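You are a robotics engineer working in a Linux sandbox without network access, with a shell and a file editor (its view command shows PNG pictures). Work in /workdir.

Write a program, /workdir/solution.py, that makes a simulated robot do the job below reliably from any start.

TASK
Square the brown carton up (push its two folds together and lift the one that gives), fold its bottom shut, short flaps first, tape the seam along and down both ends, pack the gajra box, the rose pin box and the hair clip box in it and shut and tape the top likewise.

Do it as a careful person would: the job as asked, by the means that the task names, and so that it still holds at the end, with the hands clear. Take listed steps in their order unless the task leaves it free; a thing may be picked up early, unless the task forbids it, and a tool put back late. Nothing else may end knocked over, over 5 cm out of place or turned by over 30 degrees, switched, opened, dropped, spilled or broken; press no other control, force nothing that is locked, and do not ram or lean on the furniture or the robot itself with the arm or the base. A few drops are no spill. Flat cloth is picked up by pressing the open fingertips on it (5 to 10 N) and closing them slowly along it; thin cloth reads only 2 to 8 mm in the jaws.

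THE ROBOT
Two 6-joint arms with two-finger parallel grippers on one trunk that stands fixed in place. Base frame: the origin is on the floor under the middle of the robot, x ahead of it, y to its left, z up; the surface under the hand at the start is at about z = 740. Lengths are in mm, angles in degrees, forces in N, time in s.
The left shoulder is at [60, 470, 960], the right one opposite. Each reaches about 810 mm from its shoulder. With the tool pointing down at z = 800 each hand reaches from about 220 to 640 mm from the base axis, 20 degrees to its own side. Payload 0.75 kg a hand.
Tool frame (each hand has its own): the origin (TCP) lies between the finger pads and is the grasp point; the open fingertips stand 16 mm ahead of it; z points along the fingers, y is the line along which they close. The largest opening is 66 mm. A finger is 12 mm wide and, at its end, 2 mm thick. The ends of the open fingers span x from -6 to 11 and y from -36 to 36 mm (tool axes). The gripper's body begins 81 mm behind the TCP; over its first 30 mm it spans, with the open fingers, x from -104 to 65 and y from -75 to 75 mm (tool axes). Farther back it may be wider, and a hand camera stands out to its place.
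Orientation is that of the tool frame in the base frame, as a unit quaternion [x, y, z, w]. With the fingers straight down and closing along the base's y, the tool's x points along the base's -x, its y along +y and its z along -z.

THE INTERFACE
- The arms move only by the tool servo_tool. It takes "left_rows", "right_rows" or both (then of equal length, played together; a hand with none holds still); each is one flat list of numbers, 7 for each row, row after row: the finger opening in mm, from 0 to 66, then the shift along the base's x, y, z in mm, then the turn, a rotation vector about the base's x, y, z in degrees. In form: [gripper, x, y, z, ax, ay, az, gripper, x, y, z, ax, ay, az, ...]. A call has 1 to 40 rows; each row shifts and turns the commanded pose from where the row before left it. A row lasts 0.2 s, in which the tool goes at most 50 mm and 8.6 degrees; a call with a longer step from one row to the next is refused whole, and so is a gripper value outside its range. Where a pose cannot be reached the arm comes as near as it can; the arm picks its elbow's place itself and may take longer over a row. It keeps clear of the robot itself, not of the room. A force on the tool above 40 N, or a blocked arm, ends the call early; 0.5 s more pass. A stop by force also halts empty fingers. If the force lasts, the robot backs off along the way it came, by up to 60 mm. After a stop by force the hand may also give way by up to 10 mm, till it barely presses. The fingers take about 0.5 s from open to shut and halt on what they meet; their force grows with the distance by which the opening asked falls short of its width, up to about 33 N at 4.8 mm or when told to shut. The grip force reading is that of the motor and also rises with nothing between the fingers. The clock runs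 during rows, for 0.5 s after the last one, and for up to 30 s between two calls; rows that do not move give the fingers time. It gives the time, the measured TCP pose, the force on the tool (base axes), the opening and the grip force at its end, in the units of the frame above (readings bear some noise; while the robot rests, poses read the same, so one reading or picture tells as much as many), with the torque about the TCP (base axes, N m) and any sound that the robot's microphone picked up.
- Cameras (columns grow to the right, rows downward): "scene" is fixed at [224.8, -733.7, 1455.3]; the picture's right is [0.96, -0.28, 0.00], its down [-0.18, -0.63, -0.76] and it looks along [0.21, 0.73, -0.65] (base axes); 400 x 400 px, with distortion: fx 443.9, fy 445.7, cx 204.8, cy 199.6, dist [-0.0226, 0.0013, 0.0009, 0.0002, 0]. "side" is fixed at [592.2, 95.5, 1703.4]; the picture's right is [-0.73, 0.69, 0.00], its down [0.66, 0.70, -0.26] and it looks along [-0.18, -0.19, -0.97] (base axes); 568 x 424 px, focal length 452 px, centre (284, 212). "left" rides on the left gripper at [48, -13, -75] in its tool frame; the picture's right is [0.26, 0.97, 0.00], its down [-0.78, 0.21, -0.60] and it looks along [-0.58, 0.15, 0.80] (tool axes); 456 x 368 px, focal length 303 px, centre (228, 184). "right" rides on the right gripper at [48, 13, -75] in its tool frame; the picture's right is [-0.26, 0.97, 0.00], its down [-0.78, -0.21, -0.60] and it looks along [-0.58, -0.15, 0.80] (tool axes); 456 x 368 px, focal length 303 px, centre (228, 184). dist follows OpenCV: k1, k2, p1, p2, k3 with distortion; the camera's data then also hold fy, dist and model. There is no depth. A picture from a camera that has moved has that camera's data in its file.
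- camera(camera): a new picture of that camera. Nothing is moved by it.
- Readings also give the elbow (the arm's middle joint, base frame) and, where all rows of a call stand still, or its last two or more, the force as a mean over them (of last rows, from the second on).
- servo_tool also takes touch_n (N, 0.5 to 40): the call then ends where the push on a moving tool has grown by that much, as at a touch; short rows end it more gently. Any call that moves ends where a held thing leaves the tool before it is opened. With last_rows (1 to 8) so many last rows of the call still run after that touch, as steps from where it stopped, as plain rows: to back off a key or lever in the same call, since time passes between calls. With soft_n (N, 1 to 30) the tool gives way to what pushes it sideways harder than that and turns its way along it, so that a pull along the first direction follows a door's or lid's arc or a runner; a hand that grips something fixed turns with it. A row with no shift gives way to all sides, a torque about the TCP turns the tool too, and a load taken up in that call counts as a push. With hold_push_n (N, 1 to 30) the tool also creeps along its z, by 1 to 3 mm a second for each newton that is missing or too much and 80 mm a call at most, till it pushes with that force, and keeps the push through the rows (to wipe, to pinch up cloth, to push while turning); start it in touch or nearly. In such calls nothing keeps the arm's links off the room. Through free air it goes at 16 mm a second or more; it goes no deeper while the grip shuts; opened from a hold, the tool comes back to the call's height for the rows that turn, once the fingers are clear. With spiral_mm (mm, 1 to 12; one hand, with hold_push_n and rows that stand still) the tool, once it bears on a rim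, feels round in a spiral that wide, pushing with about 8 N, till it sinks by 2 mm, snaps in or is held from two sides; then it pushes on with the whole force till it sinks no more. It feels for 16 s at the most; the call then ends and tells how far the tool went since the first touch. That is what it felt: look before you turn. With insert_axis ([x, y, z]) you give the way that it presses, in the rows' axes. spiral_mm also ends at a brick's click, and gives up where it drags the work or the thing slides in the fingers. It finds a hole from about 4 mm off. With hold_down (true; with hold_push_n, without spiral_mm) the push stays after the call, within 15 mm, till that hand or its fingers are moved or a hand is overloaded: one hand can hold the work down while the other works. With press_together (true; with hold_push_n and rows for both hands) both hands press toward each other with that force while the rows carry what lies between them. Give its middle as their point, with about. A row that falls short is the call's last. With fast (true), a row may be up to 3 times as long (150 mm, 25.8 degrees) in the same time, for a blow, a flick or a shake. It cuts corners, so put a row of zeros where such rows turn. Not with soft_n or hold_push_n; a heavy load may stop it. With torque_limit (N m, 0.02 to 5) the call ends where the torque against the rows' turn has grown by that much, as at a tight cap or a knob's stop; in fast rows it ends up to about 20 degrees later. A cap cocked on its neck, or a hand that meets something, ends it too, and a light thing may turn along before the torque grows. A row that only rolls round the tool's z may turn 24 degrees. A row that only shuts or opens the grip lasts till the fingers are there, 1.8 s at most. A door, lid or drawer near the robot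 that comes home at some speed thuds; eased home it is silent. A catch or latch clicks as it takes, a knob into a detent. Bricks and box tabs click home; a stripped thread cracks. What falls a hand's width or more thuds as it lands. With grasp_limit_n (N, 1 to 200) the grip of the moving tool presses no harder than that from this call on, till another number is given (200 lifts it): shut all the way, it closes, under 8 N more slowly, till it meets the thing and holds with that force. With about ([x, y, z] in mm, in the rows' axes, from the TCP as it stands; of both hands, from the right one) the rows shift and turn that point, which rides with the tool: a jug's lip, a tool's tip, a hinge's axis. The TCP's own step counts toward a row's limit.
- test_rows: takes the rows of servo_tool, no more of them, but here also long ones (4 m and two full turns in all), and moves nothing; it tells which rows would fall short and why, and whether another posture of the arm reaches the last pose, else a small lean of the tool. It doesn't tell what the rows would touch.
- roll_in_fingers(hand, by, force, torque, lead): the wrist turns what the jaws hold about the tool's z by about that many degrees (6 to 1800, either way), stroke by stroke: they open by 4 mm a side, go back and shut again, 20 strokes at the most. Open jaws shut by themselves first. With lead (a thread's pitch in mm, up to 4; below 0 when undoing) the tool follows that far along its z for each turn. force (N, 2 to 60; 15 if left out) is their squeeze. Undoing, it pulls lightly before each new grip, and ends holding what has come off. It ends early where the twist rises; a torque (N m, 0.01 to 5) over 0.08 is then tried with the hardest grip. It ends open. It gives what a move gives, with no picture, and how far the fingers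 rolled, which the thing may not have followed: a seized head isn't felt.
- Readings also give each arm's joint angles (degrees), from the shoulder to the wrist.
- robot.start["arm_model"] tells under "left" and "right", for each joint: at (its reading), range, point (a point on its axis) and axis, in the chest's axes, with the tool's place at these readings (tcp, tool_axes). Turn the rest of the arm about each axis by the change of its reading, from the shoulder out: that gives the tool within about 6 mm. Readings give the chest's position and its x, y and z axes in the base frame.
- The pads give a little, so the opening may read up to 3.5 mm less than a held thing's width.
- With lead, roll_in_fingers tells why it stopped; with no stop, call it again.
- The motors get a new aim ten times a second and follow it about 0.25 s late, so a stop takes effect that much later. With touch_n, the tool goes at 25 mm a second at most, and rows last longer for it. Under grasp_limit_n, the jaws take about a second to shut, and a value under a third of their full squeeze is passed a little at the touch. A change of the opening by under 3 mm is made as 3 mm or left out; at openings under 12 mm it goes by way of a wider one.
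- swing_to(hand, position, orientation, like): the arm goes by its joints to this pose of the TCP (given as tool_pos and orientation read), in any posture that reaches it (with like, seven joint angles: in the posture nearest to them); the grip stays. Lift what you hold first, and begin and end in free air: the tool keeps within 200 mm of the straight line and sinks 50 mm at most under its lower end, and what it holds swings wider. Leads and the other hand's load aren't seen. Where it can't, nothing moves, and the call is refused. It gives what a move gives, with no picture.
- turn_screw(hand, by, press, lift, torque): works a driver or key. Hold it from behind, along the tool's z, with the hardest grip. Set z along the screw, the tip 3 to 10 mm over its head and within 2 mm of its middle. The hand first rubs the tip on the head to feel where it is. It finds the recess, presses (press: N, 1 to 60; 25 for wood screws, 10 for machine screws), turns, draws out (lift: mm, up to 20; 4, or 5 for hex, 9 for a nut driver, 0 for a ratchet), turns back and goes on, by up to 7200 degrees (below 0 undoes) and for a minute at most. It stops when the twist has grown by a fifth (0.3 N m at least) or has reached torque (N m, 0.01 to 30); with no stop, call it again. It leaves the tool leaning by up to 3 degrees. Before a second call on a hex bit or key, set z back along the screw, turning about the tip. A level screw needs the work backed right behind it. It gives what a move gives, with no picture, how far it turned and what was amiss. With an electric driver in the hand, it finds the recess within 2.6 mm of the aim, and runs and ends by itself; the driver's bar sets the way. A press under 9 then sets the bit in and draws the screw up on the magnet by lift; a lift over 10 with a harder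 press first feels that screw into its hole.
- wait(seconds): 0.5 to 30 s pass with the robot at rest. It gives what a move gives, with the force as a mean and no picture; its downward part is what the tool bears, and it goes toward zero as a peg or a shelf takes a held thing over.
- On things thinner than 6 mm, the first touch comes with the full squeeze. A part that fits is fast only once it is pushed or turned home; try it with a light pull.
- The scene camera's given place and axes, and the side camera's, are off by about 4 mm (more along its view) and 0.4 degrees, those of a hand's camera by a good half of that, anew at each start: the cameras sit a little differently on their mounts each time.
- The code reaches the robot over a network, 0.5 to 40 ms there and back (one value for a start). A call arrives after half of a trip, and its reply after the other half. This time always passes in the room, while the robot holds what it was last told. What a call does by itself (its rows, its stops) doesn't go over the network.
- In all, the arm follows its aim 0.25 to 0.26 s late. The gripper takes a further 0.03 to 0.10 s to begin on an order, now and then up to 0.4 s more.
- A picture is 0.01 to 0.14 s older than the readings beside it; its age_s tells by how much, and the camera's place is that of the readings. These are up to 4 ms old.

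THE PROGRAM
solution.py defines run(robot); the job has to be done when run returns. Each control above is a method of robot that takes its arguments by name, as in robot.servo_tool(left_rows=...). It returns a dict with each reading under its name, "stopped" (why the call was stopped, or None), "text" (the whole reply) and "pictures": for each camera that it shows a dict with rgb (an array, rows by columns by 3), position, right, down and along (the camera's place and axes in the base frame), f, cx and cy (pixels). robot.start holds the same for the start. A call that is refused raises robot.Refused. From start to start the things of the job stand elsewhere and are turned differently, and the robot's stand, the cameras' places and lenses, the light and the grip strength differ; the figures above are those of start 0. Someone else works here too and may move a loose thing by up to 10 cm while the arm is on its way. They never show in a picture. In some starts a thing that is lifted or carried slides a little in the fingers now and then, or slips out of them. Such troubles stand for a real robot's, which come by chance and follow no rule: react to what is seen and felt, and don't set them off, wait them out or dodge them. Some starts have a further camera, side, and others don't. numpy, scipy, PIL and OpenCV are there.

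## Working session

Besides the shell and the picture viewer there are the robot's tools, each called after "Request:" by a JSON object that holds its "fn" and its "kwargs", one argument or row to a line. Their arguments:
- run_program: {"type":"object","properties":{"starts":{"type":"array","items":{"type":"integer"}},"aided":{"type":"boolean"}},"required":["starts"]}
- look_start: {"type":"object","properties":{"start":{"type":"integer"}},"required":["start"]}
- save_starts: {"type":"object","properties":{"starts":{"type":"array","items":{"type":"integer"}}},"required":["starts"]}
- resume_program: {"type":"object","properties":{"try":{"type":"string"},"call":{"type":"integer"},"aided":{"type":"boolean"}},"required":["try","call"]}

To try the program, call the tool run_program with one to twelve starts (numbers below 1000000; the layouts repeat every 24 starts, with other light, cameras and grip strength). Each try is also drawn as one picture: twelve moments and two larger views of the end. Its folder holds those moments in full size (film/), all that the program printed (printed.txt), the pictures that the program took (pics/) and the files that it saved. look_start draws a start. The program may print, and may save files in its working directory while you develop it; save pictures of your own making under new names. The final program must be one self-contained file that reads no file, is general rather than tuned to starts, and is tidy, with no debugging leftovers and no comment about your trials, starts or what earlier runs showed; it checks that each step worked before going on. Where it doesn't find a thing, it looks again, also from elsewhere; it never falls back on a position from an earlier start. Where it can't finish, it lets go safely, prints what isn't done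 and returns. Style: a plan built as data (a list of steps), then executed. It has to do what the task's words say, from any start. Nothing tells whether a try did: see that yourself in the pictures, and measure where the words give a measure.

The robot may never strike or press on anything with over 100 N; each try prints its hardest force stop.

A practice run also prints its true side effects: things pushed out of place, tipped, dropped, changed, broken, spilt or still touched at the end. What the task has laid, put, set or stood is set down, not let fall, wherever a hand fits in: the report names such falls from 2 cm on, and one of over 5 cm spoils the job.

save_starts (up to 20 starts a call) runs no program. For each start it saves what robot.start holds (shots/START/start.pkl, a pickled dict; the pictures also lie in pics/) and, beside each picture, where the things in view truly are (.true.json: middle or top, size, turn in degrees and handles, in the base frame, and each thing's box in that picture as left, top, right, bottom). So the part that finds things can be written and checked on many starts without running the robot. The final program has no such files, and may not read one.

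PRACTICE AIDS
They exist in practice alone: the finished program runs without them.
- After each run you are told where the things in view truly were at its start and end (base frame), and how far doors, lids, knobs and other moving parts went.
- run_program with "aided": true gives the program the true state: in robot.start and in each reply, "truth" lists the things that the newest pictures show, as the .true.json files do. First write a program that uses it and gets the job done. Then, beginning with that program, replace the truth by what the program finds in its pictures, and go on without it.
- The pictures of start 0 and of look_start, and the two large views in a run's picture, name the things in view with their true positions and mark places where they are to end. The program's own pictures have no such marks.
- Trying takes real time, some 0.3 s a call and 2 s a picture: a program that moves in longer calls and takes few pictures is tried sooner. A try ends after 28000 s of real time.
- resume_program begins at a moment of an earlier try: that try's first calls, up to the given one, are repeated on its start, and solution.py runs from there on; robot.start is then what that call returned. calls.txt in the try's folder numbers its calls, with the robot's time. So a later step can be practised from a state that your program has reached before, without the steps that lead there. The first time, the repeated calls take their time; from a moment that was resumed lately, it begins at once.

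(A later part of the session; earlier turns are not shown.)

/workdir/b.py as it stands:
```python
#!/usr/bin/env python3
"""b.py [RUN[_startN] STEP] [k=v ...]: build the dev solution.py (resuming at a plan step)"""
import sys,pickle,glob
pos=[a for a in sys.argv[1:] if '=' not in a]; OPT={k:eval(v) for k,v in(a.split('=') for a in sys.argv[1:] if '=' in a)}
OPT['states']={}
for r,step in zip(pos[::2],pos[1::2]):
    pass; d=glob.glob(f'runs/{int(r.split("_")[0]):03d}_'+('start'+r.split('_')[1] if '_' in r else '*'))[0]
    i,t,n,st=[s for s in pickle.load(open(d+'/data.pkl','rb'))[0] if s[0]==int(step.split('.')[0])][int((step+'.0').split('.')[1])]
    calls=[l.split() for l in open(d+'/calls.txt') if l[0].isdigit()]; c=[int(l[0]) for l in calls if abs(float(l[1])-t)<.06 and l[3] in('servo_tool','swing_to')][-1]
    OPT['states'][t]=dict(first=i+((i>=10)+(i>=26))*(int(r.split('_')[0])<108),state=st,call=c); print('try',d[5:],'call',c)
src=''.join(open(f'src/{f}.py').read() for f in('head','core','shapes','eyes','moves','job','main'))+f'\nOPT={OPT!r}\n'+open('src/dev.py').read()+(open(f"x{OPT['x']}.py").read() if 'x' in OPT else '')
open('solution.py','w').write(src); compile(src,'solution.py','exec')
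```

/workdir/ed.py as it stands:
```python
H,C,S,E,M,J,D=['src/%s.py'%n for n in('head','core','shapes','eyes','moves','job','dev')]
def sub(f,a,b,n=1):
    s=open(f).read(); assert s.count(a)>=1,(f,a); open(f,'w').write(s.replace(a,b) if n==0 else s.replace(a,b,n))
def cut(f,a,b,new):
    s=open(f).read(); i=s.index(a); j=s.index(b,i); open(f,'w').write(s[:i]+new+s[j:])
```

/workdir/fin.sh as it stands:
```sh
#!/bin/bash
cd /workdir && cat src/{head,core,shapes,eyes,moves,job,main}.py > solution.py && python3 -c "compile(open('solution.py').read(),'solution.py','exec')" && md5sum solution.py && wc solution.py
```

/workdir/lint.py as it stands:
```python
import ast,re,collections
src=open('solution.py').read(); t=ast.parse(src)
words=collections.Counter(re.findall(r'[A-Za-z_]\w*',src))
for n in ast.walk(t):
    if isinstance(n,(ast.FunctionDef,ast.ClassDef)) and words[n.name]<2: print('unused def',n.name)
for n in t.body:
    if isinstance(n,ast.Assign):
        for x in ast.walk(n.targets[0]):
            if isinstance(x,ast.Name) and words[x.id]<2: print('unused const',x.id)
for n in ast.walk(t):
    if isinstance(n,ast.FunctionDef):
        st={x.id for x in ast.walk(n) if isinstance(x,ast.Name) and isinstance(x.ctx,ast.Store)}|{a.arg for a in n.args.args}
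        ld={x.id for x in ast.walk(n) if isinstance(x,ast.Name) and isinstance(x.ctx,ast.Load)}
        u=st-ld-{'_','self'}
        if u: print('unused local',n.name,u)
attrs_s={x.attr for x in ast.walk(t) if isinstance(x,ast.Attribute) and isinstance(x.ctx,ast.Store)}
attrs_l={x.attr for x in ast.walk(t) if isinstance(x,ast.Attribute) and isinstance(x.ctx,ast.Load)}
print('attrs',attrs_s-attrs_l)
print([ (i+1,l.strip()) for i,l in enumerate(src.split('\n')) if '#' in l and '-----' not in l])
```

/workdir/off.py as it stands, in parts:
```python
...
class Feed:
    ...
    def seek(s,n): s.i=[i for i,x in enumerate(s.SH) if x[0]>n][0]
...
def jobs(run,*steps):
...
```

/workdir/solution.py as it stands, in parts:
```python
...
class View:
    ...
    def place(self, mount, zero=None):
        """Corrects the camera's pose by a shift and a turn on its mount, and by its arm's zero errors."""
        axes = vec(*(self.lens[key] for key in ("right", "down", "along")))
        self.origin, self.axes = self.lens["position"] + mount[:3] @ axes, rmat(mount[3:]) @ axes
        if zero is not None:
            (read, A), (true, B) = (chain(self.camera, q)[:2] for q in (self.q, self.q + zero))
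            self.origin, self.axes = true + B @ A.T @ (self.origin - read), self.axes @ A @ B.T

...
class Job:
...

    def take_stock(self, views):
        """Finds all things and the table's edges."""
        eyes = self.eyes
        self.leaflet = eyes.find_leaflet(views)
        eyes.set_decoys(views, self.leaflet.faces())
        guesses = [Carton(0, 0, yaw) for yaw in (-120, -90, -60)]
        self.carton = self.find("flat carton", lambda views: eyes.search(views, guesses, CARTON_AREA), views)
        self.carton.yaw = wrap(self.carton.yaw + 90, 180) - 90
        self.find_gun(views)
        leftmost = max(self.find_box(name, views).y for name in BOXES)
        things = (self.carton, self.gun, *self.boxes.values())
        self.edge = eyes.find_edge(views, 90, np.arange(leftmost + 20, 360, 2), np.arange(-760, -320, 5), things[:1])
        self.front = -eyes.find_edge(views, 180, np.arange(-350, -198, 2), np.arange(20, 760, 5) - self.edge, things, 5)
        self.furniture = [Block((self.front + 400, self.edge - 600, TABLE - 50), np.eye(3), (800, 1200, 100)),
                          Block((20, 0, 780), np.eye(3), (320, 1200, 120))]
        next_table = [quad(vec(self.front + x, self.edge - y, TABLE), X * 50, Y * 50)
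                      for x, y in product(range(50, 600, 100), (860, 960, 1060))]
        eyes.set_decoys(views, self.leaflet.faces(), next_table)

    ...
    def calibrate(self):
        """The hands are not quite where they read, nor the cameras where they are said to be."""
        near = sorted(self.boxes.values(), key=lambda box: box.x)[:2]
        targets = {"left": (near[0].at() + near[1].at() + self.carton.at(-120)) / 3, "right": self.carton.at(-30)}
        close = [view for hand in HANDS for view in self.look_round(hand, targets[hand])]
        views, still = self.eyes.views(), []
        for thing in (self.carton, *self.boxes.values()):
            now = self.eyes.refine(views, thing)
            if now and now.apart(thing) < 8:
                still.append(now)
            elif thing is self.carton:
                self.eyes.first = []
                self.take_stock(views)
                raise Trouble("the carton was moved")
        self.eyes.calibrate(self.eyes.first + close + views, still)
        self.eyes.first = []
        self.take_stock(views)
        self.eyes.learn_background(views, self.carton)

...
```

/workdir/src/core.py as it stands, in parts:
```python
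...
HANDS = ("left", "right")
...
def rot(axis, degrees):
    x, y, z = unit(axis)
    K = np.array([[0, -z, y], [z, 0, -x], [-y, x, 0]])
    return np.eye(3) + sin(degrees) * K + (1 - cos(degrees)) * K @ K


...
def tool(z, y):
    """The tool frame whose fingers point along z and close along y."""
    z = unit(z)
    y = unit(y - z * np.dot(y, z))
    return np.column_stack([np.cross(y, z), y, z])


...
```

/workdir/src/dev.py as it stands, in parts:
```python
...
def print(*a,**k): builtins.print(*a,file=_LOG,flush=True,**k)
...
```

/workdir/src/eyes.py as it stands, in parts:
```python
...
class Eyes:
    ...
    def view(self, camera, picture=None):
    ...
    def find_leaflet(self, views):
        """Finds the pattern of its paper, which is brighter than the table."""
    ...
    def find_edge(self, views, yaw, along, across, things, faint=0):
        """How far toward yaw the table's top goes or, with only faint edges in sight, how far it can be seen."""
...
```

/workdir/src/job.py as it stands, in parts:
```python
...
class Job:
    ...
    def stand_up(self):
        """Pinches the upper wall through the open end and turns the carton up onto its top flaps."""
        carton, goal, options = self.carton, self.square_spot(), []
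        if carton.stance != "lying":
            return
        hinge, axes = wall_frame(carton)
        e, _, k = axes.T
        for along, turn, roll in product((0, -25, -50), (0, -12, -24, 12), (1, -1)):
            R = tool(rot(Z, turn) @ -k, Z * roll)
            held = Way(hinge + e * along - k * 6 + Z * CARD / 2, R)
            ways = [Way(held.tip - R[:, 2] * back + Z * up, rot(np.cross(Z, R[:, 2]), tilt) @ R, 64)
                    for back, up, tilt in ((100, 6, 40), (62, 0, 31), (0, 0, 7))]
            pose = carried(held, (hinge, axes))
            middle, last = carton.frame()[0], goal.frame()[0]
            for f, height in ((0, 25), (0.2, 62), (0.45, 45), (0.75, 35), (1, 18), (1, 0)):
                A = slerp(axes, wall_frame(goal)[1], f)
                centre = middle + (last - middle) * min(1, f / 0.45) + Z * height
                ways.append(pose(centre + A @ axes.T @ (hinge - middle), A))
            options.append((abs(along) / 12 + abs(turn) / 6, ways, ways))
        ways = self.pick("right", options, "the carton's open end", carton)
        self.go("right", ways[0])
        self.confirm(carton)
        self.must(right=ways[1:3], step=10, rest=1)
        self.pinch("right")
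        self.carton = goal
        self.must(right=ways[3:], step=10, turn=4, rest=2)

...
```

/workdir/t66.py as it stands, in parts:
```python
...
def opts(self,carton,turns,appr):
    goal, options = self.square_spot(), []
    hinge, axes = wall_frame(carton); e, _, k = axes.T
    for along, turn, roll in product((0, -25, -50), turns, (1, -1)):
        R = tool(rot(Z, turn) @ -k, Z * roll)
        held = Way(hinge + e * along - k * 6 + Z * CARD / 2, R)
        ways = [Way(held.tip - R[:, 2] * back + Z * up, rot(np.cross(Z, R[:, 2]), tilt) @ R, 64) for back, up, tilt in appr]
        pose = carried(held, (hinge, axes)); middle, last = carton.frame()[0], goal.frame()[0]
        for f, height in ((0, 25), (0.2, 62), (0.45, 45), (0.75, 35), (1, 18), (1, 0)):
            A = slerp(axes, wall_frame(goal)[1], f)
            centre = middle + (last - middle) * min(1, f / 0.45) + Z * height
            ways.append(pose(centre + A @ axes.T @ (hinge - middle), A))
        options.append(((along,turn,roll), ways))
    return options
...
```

```bash
cd /workdir && cat > e89.py <<'E'
from ed import *
sub(J,'''        for along, turn, roll in product((0, -25, -50), (0, -12, -24, 12), (1, -1)):
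            R = tool(rot(Z, turn) @ -k, Z * roll)''','''        for along, turn, roll, steep in product((0, -25, -50), (0, -12, -24, 12), (1, -1), (0, 4, 8)):
            R = tool(rot(Z, turn) @ -k, Z * roll)''')
sub(J,'''                    for back, up, tilt in ((100, 6, 40), (62, 0, 31), (0, 0, 7))]''','''                    for back, up, tilt in ((100, 6 + steep, 40 + 2 * steep), (62, steep, 31 + 2 * steep),
                                           (0, 0, 7 + steep))]''')
sub(J,'''((0, 25), (0.2, 62),''','''((0, 25 + 3 * steep), (0.2, 62),''')
sub(J,'''abs(along) / 12 + abs(turn) / 6, ways''','''abs(along) / 12 + abs(turn) / 6 + 1.8 * steep, ways''')
E
python3 e89.py; cat > t68.py <<'E'
exec(open('off.py').read())
for s in sys.argv[1:]:
    name,job,feed=next(jobs(s,2)); e=job.eyes
    n0=[x[2] for x in feed.SN if x[0]==1][-1]; n1=[x[2] for x in feed.SN if x[0]==2][0]
    feed.seek(n0); close=[]
    while feed.SH[feed.i][1] in HANDS: close.append(e.view(feed.SH[feed.i][1]))
    views=e.views(); out=[]
    for vs in (views,views+close):
        l=e.find_leaflet(vs); leftmost=max(b.y for b in job.boxes.values()); things=(job.carton,job.gun,*job.boxes.values())
        edge=e.find_edge(vs, 90, np.arange(leftmost + 20, 360, 2), np.arange(-760, -320, 5), things[:1])
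        front=-e.find_edge(vs, 180, np.arange(-350, -198, 2), np.arange(20, 760, 5) - edge, things, 5)
        out.append(f'{front:.0f},{edge:.0f} leaf {l.x:.0f},{l.y:.0f}')
    print(name,len(close),' | '.join(out))
E
(OMP_NUM_THREADS=1 python3 t68.py 137_start131 137_start134 137_start135 135_start136 > /tmp/a.txt 2>&1 & OMP_NUM_THREADS=1 python3 t68.py 137_start138 137_start142 137_start143 > /tmp/b.txt 2>&1; wait); cat /tmp/a.txt /tmp/b.txt | tail -12| cut -c1-160;  ./b.py 137_134 6.1 last=7 cap=5 cap1=3
```

```text
137_131/2 8 252,224 leaf 634,-136 | 258,224 leaf 636,-160
137_134/2 8 234,218 leaf 537,-119 | 208,218 leaf 531,-119
137_135/2 8 260,268 leaf 641,-174 | 260,270 leaf 640,-184
135_136/2 8 208,263 leaf 596,-132 | 218,267 leaf 601,-143
137_138/2 8 252,252 leaf 611,-106 | 256,224 leaf 619,-129
137_142/2 8 216,217 leaf 470,-228 | 216,217 leaf 602,-196
137_143/2 8 256,263 leaf 650,-156 | 262,271 leaf 653,-156
try 137_start134 call 112
```

```bash
cd /workdir && (OMP_NUM_THREADS=1 python3 t68.py $(cd runs; ls -d 132_start*) > /tmp/a.txt 2>&1 & OMP_NUM_THREADS=1 python3 t68.py $(cd runs; ls -d 130_start* | tail -9) 135_start130 135_start132 135_start133 > /tmp/b.txt 2>&1; wait); cat /tmp/a.txt /tmp/b.txt | tail -26| cut -c1-100
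```

```text
132_101/2 8 250,124 leaf 644,-284 | 254,120 leaf 647,-284
132_102/2 8 256,272 leaf 636,-146 | 260,270 leaf 638,-145
132_110/2 8 204,221 leaf 526,-110 | 210,221 leaf 530,-111
132_111/2 8 254,271 leaf 627,-190 | 256,273 leaf 633,-190
132_112/2 8 210,272 leaf 596,-124 | 216,276 leaf 596,-132
132_113/2 8 306,224 leaf 679,-220 | 312,224 leaf 682,-228
132_114/2 8 260,215 leaf 613,-127 | 258,217 leaf 616,-127
132_115/2 8 256,270 leaf 593,-124 | 264,268 leaf 593,-124
132_116/2 8 264,268 leaf 634,-142 | 268,270 leaf 637,-142
132_117/2 8 260,275 leaf 617,-60 | 262,277 leaf 617,-60
132_92/2 8 262,269 leaf 632,-132 | 262,271 leaf 635,-140
132_99/2 8 204,220 leaf 596,-188 | 208,220 leaf 596,-188
130_86/2 8 206,214 leaf 530,-111 | 208,214 leaf 530,-111
130_90/2 8 252,221 leaf 613,-119 | 252,223 leaf 613,-119
130_91/2 8 264,271 leaf 593,-124 | 264,271 leaf 593,-124
130_92/2 8 262,271 leaf 632,-132 | 262,271 leaf 635,-140
130_93/2 8 258,274 leaf 614,-68 | 260,276 leaf 617,-68
130_94/2 8 206,220 leaf 602,-196 | 208,220 leaf 602,-196
130_95/2 8 258,274 leaf 653,-156 | 258,276 leaf 656,-156
130_96/2 8 210,217 leaf 602,-196 | 212,217 leaf 608,-193
130_97/2 8 252,175 leaf 647,-228 | 254,175 leaf 647,-228
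135_130/2 8 258,274 leaf 644,-140 | 258,274 leaf 644,-140
135_132/2 8 258,268 leaf 641,-148 | 260,268 leaf 644,-148
135_133/2 8 260,269 leaf 650,-124 | 260,273 leaf 652,-125
```

Request:
{"fn": "resume_program", "kwargs": {
  "try": "137_start134",
  "call": 112,
  "aided": true
}}

```text
start 134: the program ran to its end; ended at 342 s after 19 calls; force stops 0; side effects: none; picture: runs/138_start134/film.png
truly, at the start (base frame, mm): brown carton middle [397.0, -129.0, 742.0], turned -90.0 degrees; gajra box middle [297.0, 59.0, 758.0], turned 108.0 degrees; brown carton inside top [358.0, -129.0, 813.0], turned -90.0 degrees; rose pin box middle [520.0, 185.0, 755.0], turned 10.0 degrees; hair clip box middle [429.0, 52.0, 757.0], turned -49.0 degrees; brown carton back bottom flap middle [315.0, -269.0, 751.0], turned to 0.0 degrees (shut 90.0, open 0.0); brown carton left bottom flap middle [320.0, -99.0, 748.0], turned to 0.0 degrees (shut 90.0, open 0.0); brown carton front bottom flap middle [316.0, -129.0, 742.0], turned to 0.0 degrees (shut 90.0, open 0.0); brown carton back wall middle [396.0, -269.0, 751.0], turned to 178.0 degrees (shut 90.0, open 0.0); brown carton left wall middle [397.0, -99.0, 748.0], turned to 2.0 degrees (shut 90.0, open 0.0); brown carton left top flap middle [475.0, -100.0, 748.0], turned to 0.0 degrees (shut 90.0, open 0.0); brown carton back top flap middle [478.0, -270.0, 751.0], turned to 0.0 degrees (shut 90.0, open 0.0); brown carton front top flap middle [478.0, -130.0, 742.0], turned to 0.0 degrees (shut 90.0, open 0.0); carton leaflet middle [630.0, -96.0, 873.0], turned -85.0 degrees; red tape gun middle [416.0, -469.0, 769.0], turned 14.0 degrees
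truly, at the end (base frame, mm): brown carton middle [325.0, -225.0, 856.0], turned -31.0 degrees; gajra box middle [303.0, 188.0, 758.0], turned -179.0 degrees; brown carton inside top [361.0, -163.0, 896.0], turned -31.0 degrees; rose pin box middle [520.0, 185.0, 755.0], turned 10.0 degrees; hair clip box middle [471.0, 98.0, 757.0], turned 91.0 degrees; brown carton front bottom flap middle [325.0, -225.0, 938.0], turned to 0.1 degrees (shut 90.0, open 0.0); brown carton right bottom flap middle [452.0, -217.0, 934.0], turned to -0.0 degrees (shut 90.0, open 0.0); brown carton left bottom flap middle [277.0, -113.0, 934.0], turned to 0.4 degrees (shut 90.0, open 0.0); brown carton right wall middle [452.0, -217.0, 856.0], turned to 87.1 degrees (shut 90.0, open 0.0); brown carton back bottom flap middle [404.0, -105.0, 938.0], turned to -1.0 degrees (shut 90.0, open 0.0); brown carton front top flap middle [325.0, -224.0, 775.0], turned to 1.5 degrees (shut 90.0, open 0.0); red tape gun middle [416.0, -469.0, 769.0], turned 14.0 degrees; brown carton left wall middle [277.0, -113.0, 856.0], turned to 87.1 degrees (shut 90.0, open 0.0); brown carton back wall middle [404.0, -105.0, 856.0], turned to 92.9 degrees (shut 90.0, open 0.0); brown carton right top flap middle [451.0, -217.0, 779.0], turned to 0.4 degrees (shut 90.0, open 0.0); brown carton left top flap middle [277.0, -113.0, 779.0], turned to -0.2 degrees (shut 90.0, open 0.0)
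truly, parts that move: brown carton back bottom flap turns from 90 (shut) to 0 (open) degrees: 0 at the start, -1 to 0 on the way, -1 at the end; brown carton left bottom flap turns from 90 (shut) to 0 (open) degrees: 0 at the start, 0 to 0.4 on the way, 0.4 at the end; brown carton front bottom flap turns from 90 (shut) to 0 (open) degrees: 0 at the start, 0 to 0.1 on the way, 0.1 at the end; brown carton back wall turns from 90 (shut) to 0 (open) degrees: 178 at the start, 45 to 178 on the way, 92.9 at the end; brown carton left wall turns from 90 (shut) to 0 (open) degrees: 2 at the start, 2 to 135 on the way, 87.1 at the end; brown carton left top flap turns from 90 (shut) to 0 (open) degrees: 0 at the start, -0.2 to 0 on the way, -0.2 at the end; brown carton back top flap turns from 90 (shut) to 0 (open) degrees: 0 at the start, 0 to 0 on the way, -0 at the end; brown carton front top flap turns from 90 (shut) to 0 (open) degrees: 0 at the start, 0 to 2.8 on the way, 1.5 at the end
```

```bash
cd /workdir && cat > e90.py <<'E'
from ed import *
sub(J,'''    def take_stock(self, views):
        """Finds all things and the table's edges."""
        eyes = self.eyes
        self.leaflet = eyes.find_leaflet(views)''','''    def take_stock(self, views, earlier=()):
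        """Finds all things and the table's edges. Earlier views help with what stays in its place."""
        eyes, every = self.eyes, [*views, *earlier]
        self.leaflet = eyes.find_leaflet(every)''')
sub(J,'''eyes.find_edge(views, 90,''','''eyes.find_edge(every, 90,''')
sub(J,'''eyes.find_edge(views, 180,''','''eyes.find_edge(every, 180,''')
sub(J,'''        self.take_stock(views)
        self.eyes.learn_background''','''        self.take_stock(views, close)
        self.eyes.learn_background''')
E
python3 e90.py && ./fin.sh && python3 lint.py | cut -c1-100; awk 'length>120{print FILENAME": "FNR}' solution.py; cp solution.py bak/final_e90.py; mkdir -p bak/s139 && cp src/*.py bak/s139/; diff bak/final_e86.py solution.py | grep -c '^>'; grep -n "open(\|truth\|pickle" solution.py | grep -v "is_open\|squeeze_open"; cat > t69.py <<'E'
exec(open('off.py').read())
name,job,feed=next(jobs('135_start132',2)); e=job.eyes
feed.seek([x[2] for x in feed.SN if x[0]==1][-1]); close=[]
while feed.SH[feed.i][1] in HANDS: close.append(e.view(feed.SH[feed.i][1]))
job.take_stock(e.views(),close); print(job.front,job.edge,job.gun)
E
python3 t69.py
```

```text
2cdcbaa9974da091b9517bcc91aff2e5  solution.py
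  2274  14506 117254 solution.py
unused def run
unused local patches {'eye'}
attrs {'far', 'near'}
[(95, "LENS = {hand: vec(48, 13 * side, -91) for hand, side in MIRROR.items()}  # a hand's camera, f
37
260 268.5 Gun(x=np.float64(462.2820323027551), y=np.float64(-438.4115427318801), yaw=np.float64(1.5), roll=0)
```

Request:
{"fn": "run_program", "kwargs": {
  "starts": [154,155,156,157,158,159,160,161,162,163,164,165]
}}

```text
start 154: the program ran to its end; ended at 1453 s after 628 calls; force stops 0; side effects: none; picture: runs/139_start154/film.png
truly, at the start (base frame, mm): brown carton middle [443.0, -66.0, 742.0], turned -90.0 degrees; gajra box middle [342.0, 102.0, 758.0], turned -2.0 degrees; brown carton inside top [403.0, -66.0, 813.0], turned -90.0 degrees; rose pin box middle [405.0, 202.0, 755.0], turned 43.0 degrees; hair clip box middle [633.0, 141.0, 757.0], turned 63.0 degrees; brown carton back bottom flap middle [362.0, -206.0, 751.0], turned to 0.0 degrees (shut 90.0, open 0.0); brown carton front bottom flap middle [362.0, -66.0, 742.0], turned to 0.0 degrees (shut 90.0, open 0.0); brown carton left bottom flap middle [366.0, -36.0, 748.0], turned to 0.0 degrees (shut 90.0, open 0.0); brown carton right bottom flap middle [366.0, -236.0, 744.0], turned to -0.0 degrees (shut 90.0, open 0.0); brown carton back wall middle [443.0, -206.0, 751.0], turned to 178.0 degrees (shut 90.0, open 0.0); brown carton left wall middle [443.0, -36.0, 748.0], turned to 2.0 degrees (shut 90.0, open 0.0); brown carton right wall middle [443.0, -236.0, 744.0], turned to 2.0 degrees (shut 90.0, open 0.0); brown carton back top flap middle [524.0, -206.0, 751.0], turned to 0.0 degrees (shut 90.0, open 0.0); brown carton left top flap middle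 [520.0, -36.0, 748.0], turned to 0.0 degrees (shut 90.0, open 0.0); brown carton front top flap middle [524.0, -66.0, 742.0], turned to 0.0 degrees (shut 90.0, open 0.0); brown carton right top flap middle [520.0, -236.0, 744.0], turned to -0.0 degrees (shut 90.0, open 0.0)
truly, at the end (base frame, mm): brown carton middle [359.0, -84.0, 787.0], turned 164.0 degrees; silk kerchief middle [463.0, -641.0, 765.0], its own corners [[355.0, -660.0, 804.0], [375.0, -545.0, 740.0], [603.0, -679.0, 741.0], [513.0, -765.0, 776.0]], 27% lying open; red tape gun middle [461.0, -427.0, 769.0], turned 14.0 degrees; brown carton back top flap middle [389.0, 20.0, 833.0], turned to 90.3 degrees (shut 90.0, open 0.0); brown carton back wall middle [399.0, 54.0, 787.0], turned to 90.5 degrees (shut 90.0, open 0.0); brown carton right top flap middle [316.0, 4.0, 829.0], turned to 90.0 degrees (shut 90.0, open 0.0)
truly, parts that move: brown carton back bottom flap turns from 90 (shut) to 0 (open) degrees: 0 at the start, -2.6 to 90.4 on the way, 90.1 at the end; brown carton front bottom flap turns from 90 (shut) to 0 (open) degrees: 0 at the start, -0.1 to 90.3 on the way, 90 at the end; brown carton left bottom flap turns from 90 (shut) to 0 (open) degrees: 0 at the start, -0.1 to 133.8 on the way, 89.9 at the end; brown carton right bottom flap turns from 90 (shut) to 0 (open) degrees: -0 at the start, -0 to 134.9 on the way, 89.7 at the end; brown carton back wall turns from 90 (shut) to 0 (open) degrees: 178 at the start, 45 to 178 on the way, 90.5 at the end; brown carton left wall turns from 90 (shut) to 0 (open) degrees: 2 at the start, 2 to 135 on the way, 89.5 at the end; brown carton right wall turns from 90 (shut) to 0 (open) degrees: 2 at the start, 2 to 135 on the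 way, 89.5 at the end; brown carton back top flap turns from 90 (shut) to 0 (open) degrees: 0 at the start, -116.3 to 90.3 on the way, 90.3 at the end
The carton is packed and taped shut.

start 155: the program ran to its end; ended at 1615 s after 707 calls; force stops 0; side effects: none; picture: runs/139_start155/film.png
truly, at the start (base frame, mm): gajra box middle [345.0, 148.0, 758.0], turned -106.0 degrees; brown carton inside top [424.0, -106.0, 813.0], turned -111.0 degrees; rose pin box middle [517.0, 125.0, 755.0], turned -121.0 degrees; hair clip box middle [658.0, 160.0, 757.0], turned 8.0 degrees; brown carton back bottom flap middle [336.0, -222.0, 751.0], turned to 0.0 degrees (shut 90.0, open 0.0); brown carton front bottom flap middle [385.0, -91.0, 742.0], turned to 0.0 degrees (shut 90.0, open 0.0); brown carton right bottom flap middle [329.0, -252.0, 744.0], turned to -0.0 degrees (shut 90.0, open 0.0); brown carton left bottom flap middle [399.0, -64.0, 748.0], turned to 0.0 degrees (shut 90.0, open 0.0); brown carton back wall middle [412.0, -251.0, 751.0], turned to 178.0 degrees (shut 90.0, open 0.0); brown carton right wall middle [401.0, -279.0, 744.0], turned to 2.0 degrees (shut 90.0, open 0.0); brown carton left wall middle [472.0, -92.0, 748.0], turned to 2.0 degrees (shut 90.0, open 0.0); brown carton back top flap middle [488.0, -279.0, 751.0], turned to 0.0 degrees (shut 90.0, open 0.0); brown carton right top flap middle [474.0, -306.0, 744.0], turned to -0.0 degrees (shut 90.0, open 0.0); brown carton front top flap middle [537.0, -149.0, 742.0], turned to 0.0 degrees (shut 90.0, open 0.0); brown carton left top flap middle [544.0, -119.0, 748.0], turned to 0.0 degrees (shut 90.0, open 0.0); carton leaflet middle [728.0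, -154.0, 873.0], turned -86.0 degrees
truly, at the end (base frame, mm): brown carton middle [357.0, -82.0, 787.0], turned 161.0 degrees; silk kerchief middle [463.0, -691.0, 765.0], its own corners [[355.0, -710.0, 804.0], [375.0, -595.0, 740.0], [603.0, -729.0, 741.0], [513.0, -815.0, 776.0]], 27% lying open; brown carton back top flap middle [390.0, 21.0, 833.0], turned to 90.3 degrees (shut 90.0, open 0.0); brown carton back wall middle [402.0, 54.0, 787.0], turned to 91.1 degrees (shut 90.0, open 0.0); brown carton right top flap middle [317.0, 9.0, 829.0], turned to 90.0 degrees (shut 90.0, open 0.0)
truly, parts that move: brown carton back bottom flap turns from 90 (shut) to 0 (open) degrees: 0 at the start, -0.3 to 90.4 on the way, 90 at the end; brown carton front bottom flap turns from 90 (shut) to 0 (open) degrees: 0 at the start, 0 to 90.4 on the way, 90 at the end; brown carton right bottom flap turns from 90 (shut) to 0 (open) degrees: -0 at the start, -0 to 133.3 on the way, 89.8 at the end; brown carton left bottom flap turns from 90 (shut) to 0 (open) degrees: 0 at the start, 0 to 135 on the way, 89.7 at the end; brown carton back wall turns from 90 (shut) to 0 (open) degrees: 178 at the start, 45 to 178 on the way, 91.1 at the end; brown carton right wall turns from 90 (shut) to 0 (open) degrees: 2 at the start, 2 to 135 on the way, 88.9 at the end; brown carton left wall turns from 90 (shut) to 0 (open) degrees: 2 at the start, 2 to 135 on the way, 88.9 at the end; brown carton back top flap turns from 90 (shut) to 0 (open) degrees: 0 at the start, -119.5 to 90.4 on the way, 90.3 at the end
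Trying to shut and tape the top: the gun has slipped or caught on the carton.
The carton is packed and taped shut.

start 156: the program ran to its end; ended at 1400 s after 608 calls; force stops 0; side effects: none; picture: runs/139_start156/film.png
truly, at the start (base frame, mm): brown carton middle [443.0, -66.0, 742.0], turned -90.0 degrees; gajra box middle [363.0, 180.0, 758.0], turned 73.0 degrees; brown carton inside top [403.0, -66.0, 813.0], turned -90.0 degrees; rose pin box middle [469.0, 170.0, 755.0], turned 72.0 degrees; hair clip box middle [594.0, 182.0, 757.0], turned -57.0 degrees; brown carton front bottom flap middle [362.0, -66.0, 742.0], turned to 0.0 degrees (shut 90.0, open 0.0); brown carton back bottom flap middle [362.0, -206.0, 751.0], turned to 0.0 degrees (shut 90.0, open 0.0); brown carton left bottom flap middle [366.0, -36.0, 748.0], turned to 0.0 degrees (shut 90.0, open 0.0); brown carton right bottom flap middle [366.0, -236.0, 744.0], turned to -0.0 degrees (shut 90.0, open 0.0); brown carton back wall middle [443.0, -206.0, 751.0], turned to 178.0 degrees (shut 90.0, open 0.0); brown carton left wall middle [443.0, -36.0, 748.0], turned to 2.0 degrees (shut 90.0, open 0.0); brown carton right wall middle [443.0, -236.0, 744.0], turned to 2.0 degrees (shut 90.0, open 0.0); brown carton left top flap middle [520.0, -36.0, 748.0], turned to 0.0 degrees (shut 90.0, open 0.0); brown carton front top flap middle [524.0, -66.0, 742.0], turned to 0.0 degrees (shut 90.0, open 0.0); brown carton back top flap middle [524.0, -206.0, 751.0], turned to 0.0 degrees (shut 90.0, open 0.0); brown carton right top flap middle [521.0, -236.0, 744.0], turned to -0.0 degrees (shut 90.0, open 0.0)
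truly, at the end (base frame, mm): brown carton middle [354.0, -92.0, 787.0], turned 161.0 degrees; silk kerchief middle [463.0, -641.0, 765.0], its own corners [[355.0, -660.0, 804.0], [375.0, -545.0, 740.0], [603.0, -679.0, 741.0], [513.0, -765.0, 776.0]], 27% lying open; red tape gun middle [466.0, -426.0, 769.0], turned 14.0 degrees; brown carton back top flap middle [387.0, 11.0, 833.0], turned to 90.3 degrees (shut 90.0, open 0.0)
truly, parts that move: brown carton front bottom flap turns from 90 (shut) to 0 (open) degrees: 0 at the start, 0 to 90.4 on the way, 90 at the end; brown carton back bottom flap turns from 90 (shut) to 0 (open) degrees: 0 at the start, -0.6 to 90.4 on the way, 90 at the end; brown carton left bottom flap turns from 90 (shut) to 0 (open) degrees: 0 at the start, 0 to 135.6 on the way, 89.7 at the end; brown carton right bottom flap turns from 90 (shut) to 0 (open) degrees: -0 at the start, -0 to 136.6 on the way, 89.8 at the end; brown carton back wall turns from 90 (shut) to 0 (open) degrees: 178 at the start, 45 to 178 on the way, 91.2 at the end; brown carton left wall turns from 90 (shut) to 0 (open) degrees: 2 at the start, 2 to 135 on the way, 88.8 at the end; brown carton right wall turns from 90 (shut) to 0 (open) degrees: 2 at the start, 2 to 135 on the way, 88.8 at the end; brown carton left top flap turns from 90 (shut) to 0 (open) degrees: 0 at the start, 0 to 128.2 on the way, 90 at the end
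The carton is packed and taped shut.

start 157: the program ran to its end; ended at 1570 s after 684 calls; force stops 0; side effects: none; picture: runs/139_start157/film.png
truly, at the start (base frame, mm): brown carton middle [473.0, -22.0, 742.0], turned -97.0 degrees; gajra box middle [318.0, 163.0, 758.0], turned -110.0 degrees; brown carton inside top [434.0, -18.0, 813.0], turned -97.0 degrees; rose pin box middle [441.0, 185.0, 755.0], turned 96.0 degrees; hair clip box middle [594.0, 191.0, 757.0], turned 50.0 degrees; brown carton front bottom flap middle [392.0, -13.0, 742.0], turned to 0.0 degrees (shut 90.0, open 0.0); brown carton back bottom flap middle [376.0, -152.0, 751.0], turned to 0.0 degrees (shut 90.0, open 0.0); brown carton left bottom flap middle [400.0, 17.0, 748.0], turned to 0.0 degrees (shut 90.0, open 0.0); brown carton right bottom flap middle [376.0, -182.0, 744.0], turned to -0.0 degrees (shut 90.0, open 0.0); brown carton back wall middle [457.0, -161.0, 751.0], turned to 178.0 degrees (shut 90.0, open 0.0); brown carton left wall middle [477.0, 8.0, 748.0], turned to 2.0 degrees (shut 90.0, open 0.0); brown carton right wall middle [453.0, -191.0, 744.0], turned to 2.0 degrees (shut 90.0, open 0.0); brown carton left top flap middle [554.0, -1.0, 748.0], turned to 0.0 degrees (shut 90.0, open 0.0); brown carton front top flap middle [554.0, -32.0, 742.0], turned to 0.0 degrees (shut 90.0, open 0.0); brown carton back top flap middle [538.0, -171.0, 751.0], turned to 0.0 degrees (shut 90.0, open 0.0); brown carton right top flap middle [530.0, -200.0, 744.0], turned to -0.0 degrees (shut 90.0, open 0.0)
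truly, at the end (base frame, mm): brown carton middle [351.0, -88.0, 787.0], turned 160.0 degrees; silk kerchief middle [463.0, -641.0, 765.0], its own corners [[355.0, -660.0, 803.0], [375.0, -545.0, 740.0], [603.0, -679.0, 741.0], [513.0, -765.0, 776.0]], 27% lying open; red tape gun middle [457.0, -407.0, 769.0], turned -10.0 degrees; brown carton back top flap middle [385.0, 14.0, 833.0], turned to 90.3 degrees (shut 90.0, open 0.0); brown carton right top flap middle [312.0, 4.0, 829.0], turned to 90.0 degrees (shut 90.0, open 0.0); brown carton back wall middle [397.0, 48.0, 787.0], turned to 91.7 degrees (shut 90.0, open 0.0)
truly, parts that move: brown carton front bottom flap turns from 90 (shut) to 0 (open) degrees: 0 at the start, -0.2 to 90.4 on the way, 90 at the end; brown carton back bottom flap turns from 90 (shut) to 0 (open) degrees: 0 at the start, 0 to 90.4 on the way, 90 at the end; brown carton left bottom flap turns from 90 (shut) to 0 (open) degrees: 0 at the start, -0.1 to 136.8 on the way, 89.7 at the end; brown carton right bottom flap turns from 90 (shut) to 0 (open) degrees: -0 at the start, -0.4 to 139.9 on the way, 89.7 at the end; brown carton back wall turns from 90 (shut) to 0 (open) degrees: 178 at the start, 45 to 178 on the way, 91.7 at the end; brown carton left wall turns from 90 (shut) to 0 (open) degrees: 2 at the start, 2 to 135 on the way, 88.3 at the end; brown carton right wall turns from 90 (shut) to 0 (open) degrees: 2 at the start, 2 to 135 on the way, 88.3 at the end; brown carton left top flap turns from 90 (shut) to 0 (open) degrees: 0 at the start, 0 to 129.3 on the way, 90 at the end
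Trying to pack the rose pin box: stopped in row 5 (left hand): the held thing left the tool.
Trying to pack the hair clip box: stopped in row 7 (left hand): the held thing left the tool.
Trying to shut and tape the top: stopped in row 8 (right hand): the held thing left the tool.
The carton is packed and taped shut.

start 158: the program ran to its end; ended at 1402 s after 617 calls; force stops 0; side effects: none; picture: runs/139_start158/film.png
truly, at the start (base frame, mm): brown carton middle [397.0, -129.0, 742.0], turned -90.0 degrees; gajra box middle [297.0, 59.0, 758.0], turned 108.0 degrees; brown carton inside top [358.0, -129.0, 813.0], turned -90.0 degrees; rose pin box middle [520.0, 185.0, 755.0], turned 10.0 degrees; hair clip box middle [429.0, 52.0, 757.0], turned -49.0 degrees; brown carton left bottom flap middle [320.0, -99.0, 748.0], turned to 0.0 degrees (shut 90.0, open 0.0); brown carton front bottom flap middle [316.0, -129.0, 742.0], turned to 0.0 degrees (shut 90.0, open 0.0); brown carton back bottom flap middle [315.0, -269.0, 751.0], turned to 0.0 degrees (shut 90.0, open 0.0); brown carton left wall middle [397.0, -99.0, 748.0], turned to 2.0 degrees (shut 90.0, open 0.0); brown carton back wall middle [396.0, -269.0, 751.0], turned to 178.0 degrees (shut 90.0, open 0.0); brown carton left top flap middle [475.0, -100.0, 748.0], turned to 0.0 degrees (shut 90.0, open 0.0); brown carton front top flap middle [478.0, -130.0, 742.0], turned to 0.0 degrees (shut 90.0, open 0.0); brown carton back top flap middle [478.0, -270.0, 751.0], turned to 0.0 degrees (shut 90.0, open 0.0); carton leaflet middle [630.0, -96.0, 873.0], turned -85.0 degrees; red tape gun middle [416.0, -469.0, 769.0], turned 14.0 degrees
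truly, at the end (base frame, mm): brown carton middle [336.0, -83.0, 787.0], turned 163.0 degrees; red tape gun middle [419.0, -466.0, 769.0], turned 14.0 degrees; silk kerchief middle [413.0, -691.0, 765.0], its own corners [[305.0, -710.0, 804.0], [325.0, -595.0, 740.0], [553.0, -729.0, 741.0], [463.0, -815.0, 776.0]], 27% lying open; brown carton back top flap middle [364.0, 21.0, 833.0], turned to 90.3 degrees (shut 90.0, open 0.0); brown carton back wall middle [374.0, 55.0, 787.0], turned to 91.4 degrees (shut 90.0, open 0.0); brown carton right top flap middle [291.0, 6.0, 829.0], turned to 90.0 degrees (shut 90.0, open 0.0)
truly, parts that move: brown carton left bottom flap turns from 90 (shut) to 0 (open) degrees: 0 at the start, -0.1 to 135.2 on the way, 89.7 at the end; brown carton front bottom flap turns from 90 (shut) to 0 (open) degrees: 0 at the start, 0 to 90.4 on the way, 90 at the end; brown carton back bottom flap turns from 90 (shut) to 0 (open) degrees: 0 at the start, -2.6 to 90.4 on the way, 90 at the end; brown carton left wall turns from 90 (shut) to 0 (open) degrees: 2 at the start, 2 to 135 on the way, 88.6 at the end; brown carton back wall turns from 90 (shut) to 0 (open) degrees: 178 at the start, 45 to 178 on the way, 91.4 at the end; brown carton left top flap turns from 90 (shut) to 0 (open) degrees: 0 at the start, -0.2 to 129.2 on the way, 90 at the end; brown carton front top flap turns from 90 (shut) to 0 (open) degrees: 0 at the start, -0.3 to 90.3 on the way, 90 at the end; brown carton back top flap turns from 90 (shut) to 0 (open) degrees: 0 at the start, -118.3 to 90.4 on the way, 90.3 at the end
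The carton is packed and taped shut.

start 159: the program ran to its end; ended at 1473 s after 632 calls; force stops 0; side effects: none; picture: runs/139_start159/film.png
truly, at the start (base frame, mm): brown carton middle [416.0, -94.0, 742.0], turned -71.0 degrees; gajra box middle [318.0, 163.0, 758.0], turned -73.0 degrees; brown carton inside top [379.0, -106.0, 813.0], turned -71.0 degrees; rose pin box middle [450.0, 147.0, 755.0], turned 49.0 degrees; hair clip box middle [685.0, 143.0, 757.0], turned 45.0 degrees; brown carton back bottom flap middle [384.0, -252.0, 751.0], turned to 0.0 degrees (shut 90.0, open 0.0); brown carton back wall middle [461.0, -226.0, 751.0], turned to 178.0 degrees (shut 90.0, open 0.0); brown carton front bottom flap middle [339.0, -119.0, 742.0], turned to 0.0 degrees (shut 90.0, open 0.0); brown carton left bottom flap middle [333.0, -90.0, 748.0], turned to 0.0 degrees (shut 90.0, open 0.0); brown carton left wall middle [407.0, -65.0, 748.0], turned to 2.0 degrees (shut 90.0, open 0.0); brown carton back top flap middle [538.0, -200.0, 751.0], turned to 0.0 degrees (shut 90.0, open 0.0); brown carton front top flap middle [493.0, -68.0, 742.0], turned to 0.0 degrees (shut 90.0, open 0.0); brown carton left top flap middle [480.0, -40.0, 748.0], turned to 0.0 degrees (shut 90.0, open 0.0); red tape gun middle [440.0, -410.0, 769.0], turned 3.0 degrees; carton leaflet middle [727.0, -184.0, 873.0], turned -88.0 degrees
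truly, at the end (base frame, mm): brown carton middle [353.0, -86.0, 787.0], turned 161.0 degrees; silk kerchief middle [463.0, -641.0, 765.0], its own corners [[355.0, -660.0, 804.0], [375.0, -545.0, 740.0], [603.0, -679.0, 741.0], [513.0, -765.0, 776.0]], 27% lying open; red tape gun middle [451.0, -421.0, 769.0], turned -7.0 degrees
truly, parts that move: brown carton back bottom flap turns from 90 (shut) to 0 (open) degrees: 0 at the start, -1.8 to 90.3 on the way, 90 at the end; brown carton back wall turns from 90 (shut) to 0 (open) degrees: 178 at the start, 45 to 178 on the way, 90.5 at the end; brown carton front bottom flap turns from 90 (shut) to 0 (open) degrees: 0 at the start, -0.1 to 90.4 on the way, 90 at the end; brown carton left bottom flap turns from 90 (shut) to 0 (open) degrees: 0 at the start, -0.3 to 137 on the way, 89.7 at the end; brown carton left wall turns from 90 (shut) to 0 (open) degrees: 2 at the start, 2 to 135 on the way, 89.5 at the end; brown carton back top flap turns from 90 (shut) to 0 (open) degrees: 0 at the start, -114.2 to 90.4 on the way, 90.3 at the end; brown carton front top flap turns from 90 (shut) to 0 (open) degrees: 0 at the start, -1.2 to 90.4 on the way, 90.2 at the end; brown carton left top flap turns from 90 (shut) to 0 (open) degrees: 0 at the start, -0.1 to 127.1 on the way, 90 at the end
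The carton is packed and taped shut.

start 160: the program ran to its end; ended at 1691 s after 735 calls; force stops 0; side effects: none; picture: runs/139_start160/film.png
truly, at the start (base frame, mm): brown carton middle [371.0, -51.0, 742.0], turned -93.0 degrees; gajra box middle [387.0, 113.0, 758.0], turned -167.0 degrees; brown carton inside top [332.0, -49.0, 813.0], turned -93.0 degrees; rose pin box middle [387.0, 213.0, 755.0], turned -17.0 degrees; hair clip box middle [512.0, 115.0, 757.0], turned 71.0 degrees; brown carton back bottom flap middle [284.0, -187.0, 751.0], turned to 0.0 degrees (shut 90.0, open 0.0); brown carton front bottom flap middle [290.0, -47.0, 742.0], turned to 0.0 degrees (shut 90.0, open 0.0); brown carton left bottom flap middle [295.0, -17.0, 748.0], turned to 0.0 degrees (shut 90.0, open 0.0); brown carton back wall middle [365.0, -191.0, 751.0], turned to 178.0 degrees (shut 90.0, open 0.0); brown carton left wall middle [373.0, -21.0, 748.0], turned to 2.0 degrees (shut 90.0, open 0.0); brown carton back top flap middle [446.0, -195.0, 751.0], turned to 0.0 degrees (shut 90.0, open 0.0); brown carton left top flap middle [450.0, -25.0, 748.0], turned to 0.0 degrees (shut 90.0, open 0.0); brown carton front top flap middle [452.0, -55.0, 742.0], turned to 0.0 degrees (shut 90.0, open 0.0); red tape gun middle [415.0, -407.0, 769.0], turned 13.0 degrees
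truly, at the end (base frame, mm): brown carton middle [346.0, -83.0, 787.0], turned 160.0 degrees; red tape gun middle [442.0, -397.0, 769.0], turned 20.0 degrees; silk kerchief middle [413.0, -641.0, 765.0], its own corners [[305.0, -660.0, 804.0], [325.0, -545.0, 740.0], [553.0, -679.0, 741.0], [463.0, -765.0, 776.0]], 27% lying open
truly, parts that move: brown carton back bottom flap turns from 90 (shut) to 0 (open) degrees: 0 at the start, -1.4 to 90.4 on the way, 90 at the end; brown carton front bottom flap turns from 90 (shut) to 0 (open) degrees: 0 at the start, -0.6 to 90.4 on the way, 90 at the end; brown carton left bottom flap turns from 90 (shut) to 0 (open) degrees: 0 at the start, -0.2 to 134.6 on the way, 89.7 at the end; brown carton back wall turns from 90 (shut) to 0 (open) degrees: 178 at the start, 45 to 178 on the way, 90.6 at the end; brown carton left wall turns from 90 (shut) to 0 (open) degrees: 2 at the start, 2 to 135 on the way, 89.4 at the end; brown carton back top flap turns from 90 (shut) to 0 (open) degrees: 0 at the start, -118 to 90.3 on the way, 90.3 at the end; brown carton left top flap turns from 90 (shut) to 0 (open) degrees: 0 at the start, 0 to 129.3 on the way, 90 at the end; brown carton front top flap turns from 90 (shut) to 0 (open) degrees: 0 at the start, -1.7 to 90.4 on the way, 90.2 at the end
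Trying to shut and tape the top: the gun has slipped or caught on the carton.
The carton is packed and taped shut.

start 161: the program ran to its end; ended at 1416 s after 626 calls; force stops 0; side effects: none; picture: runs/139_start161/film.png
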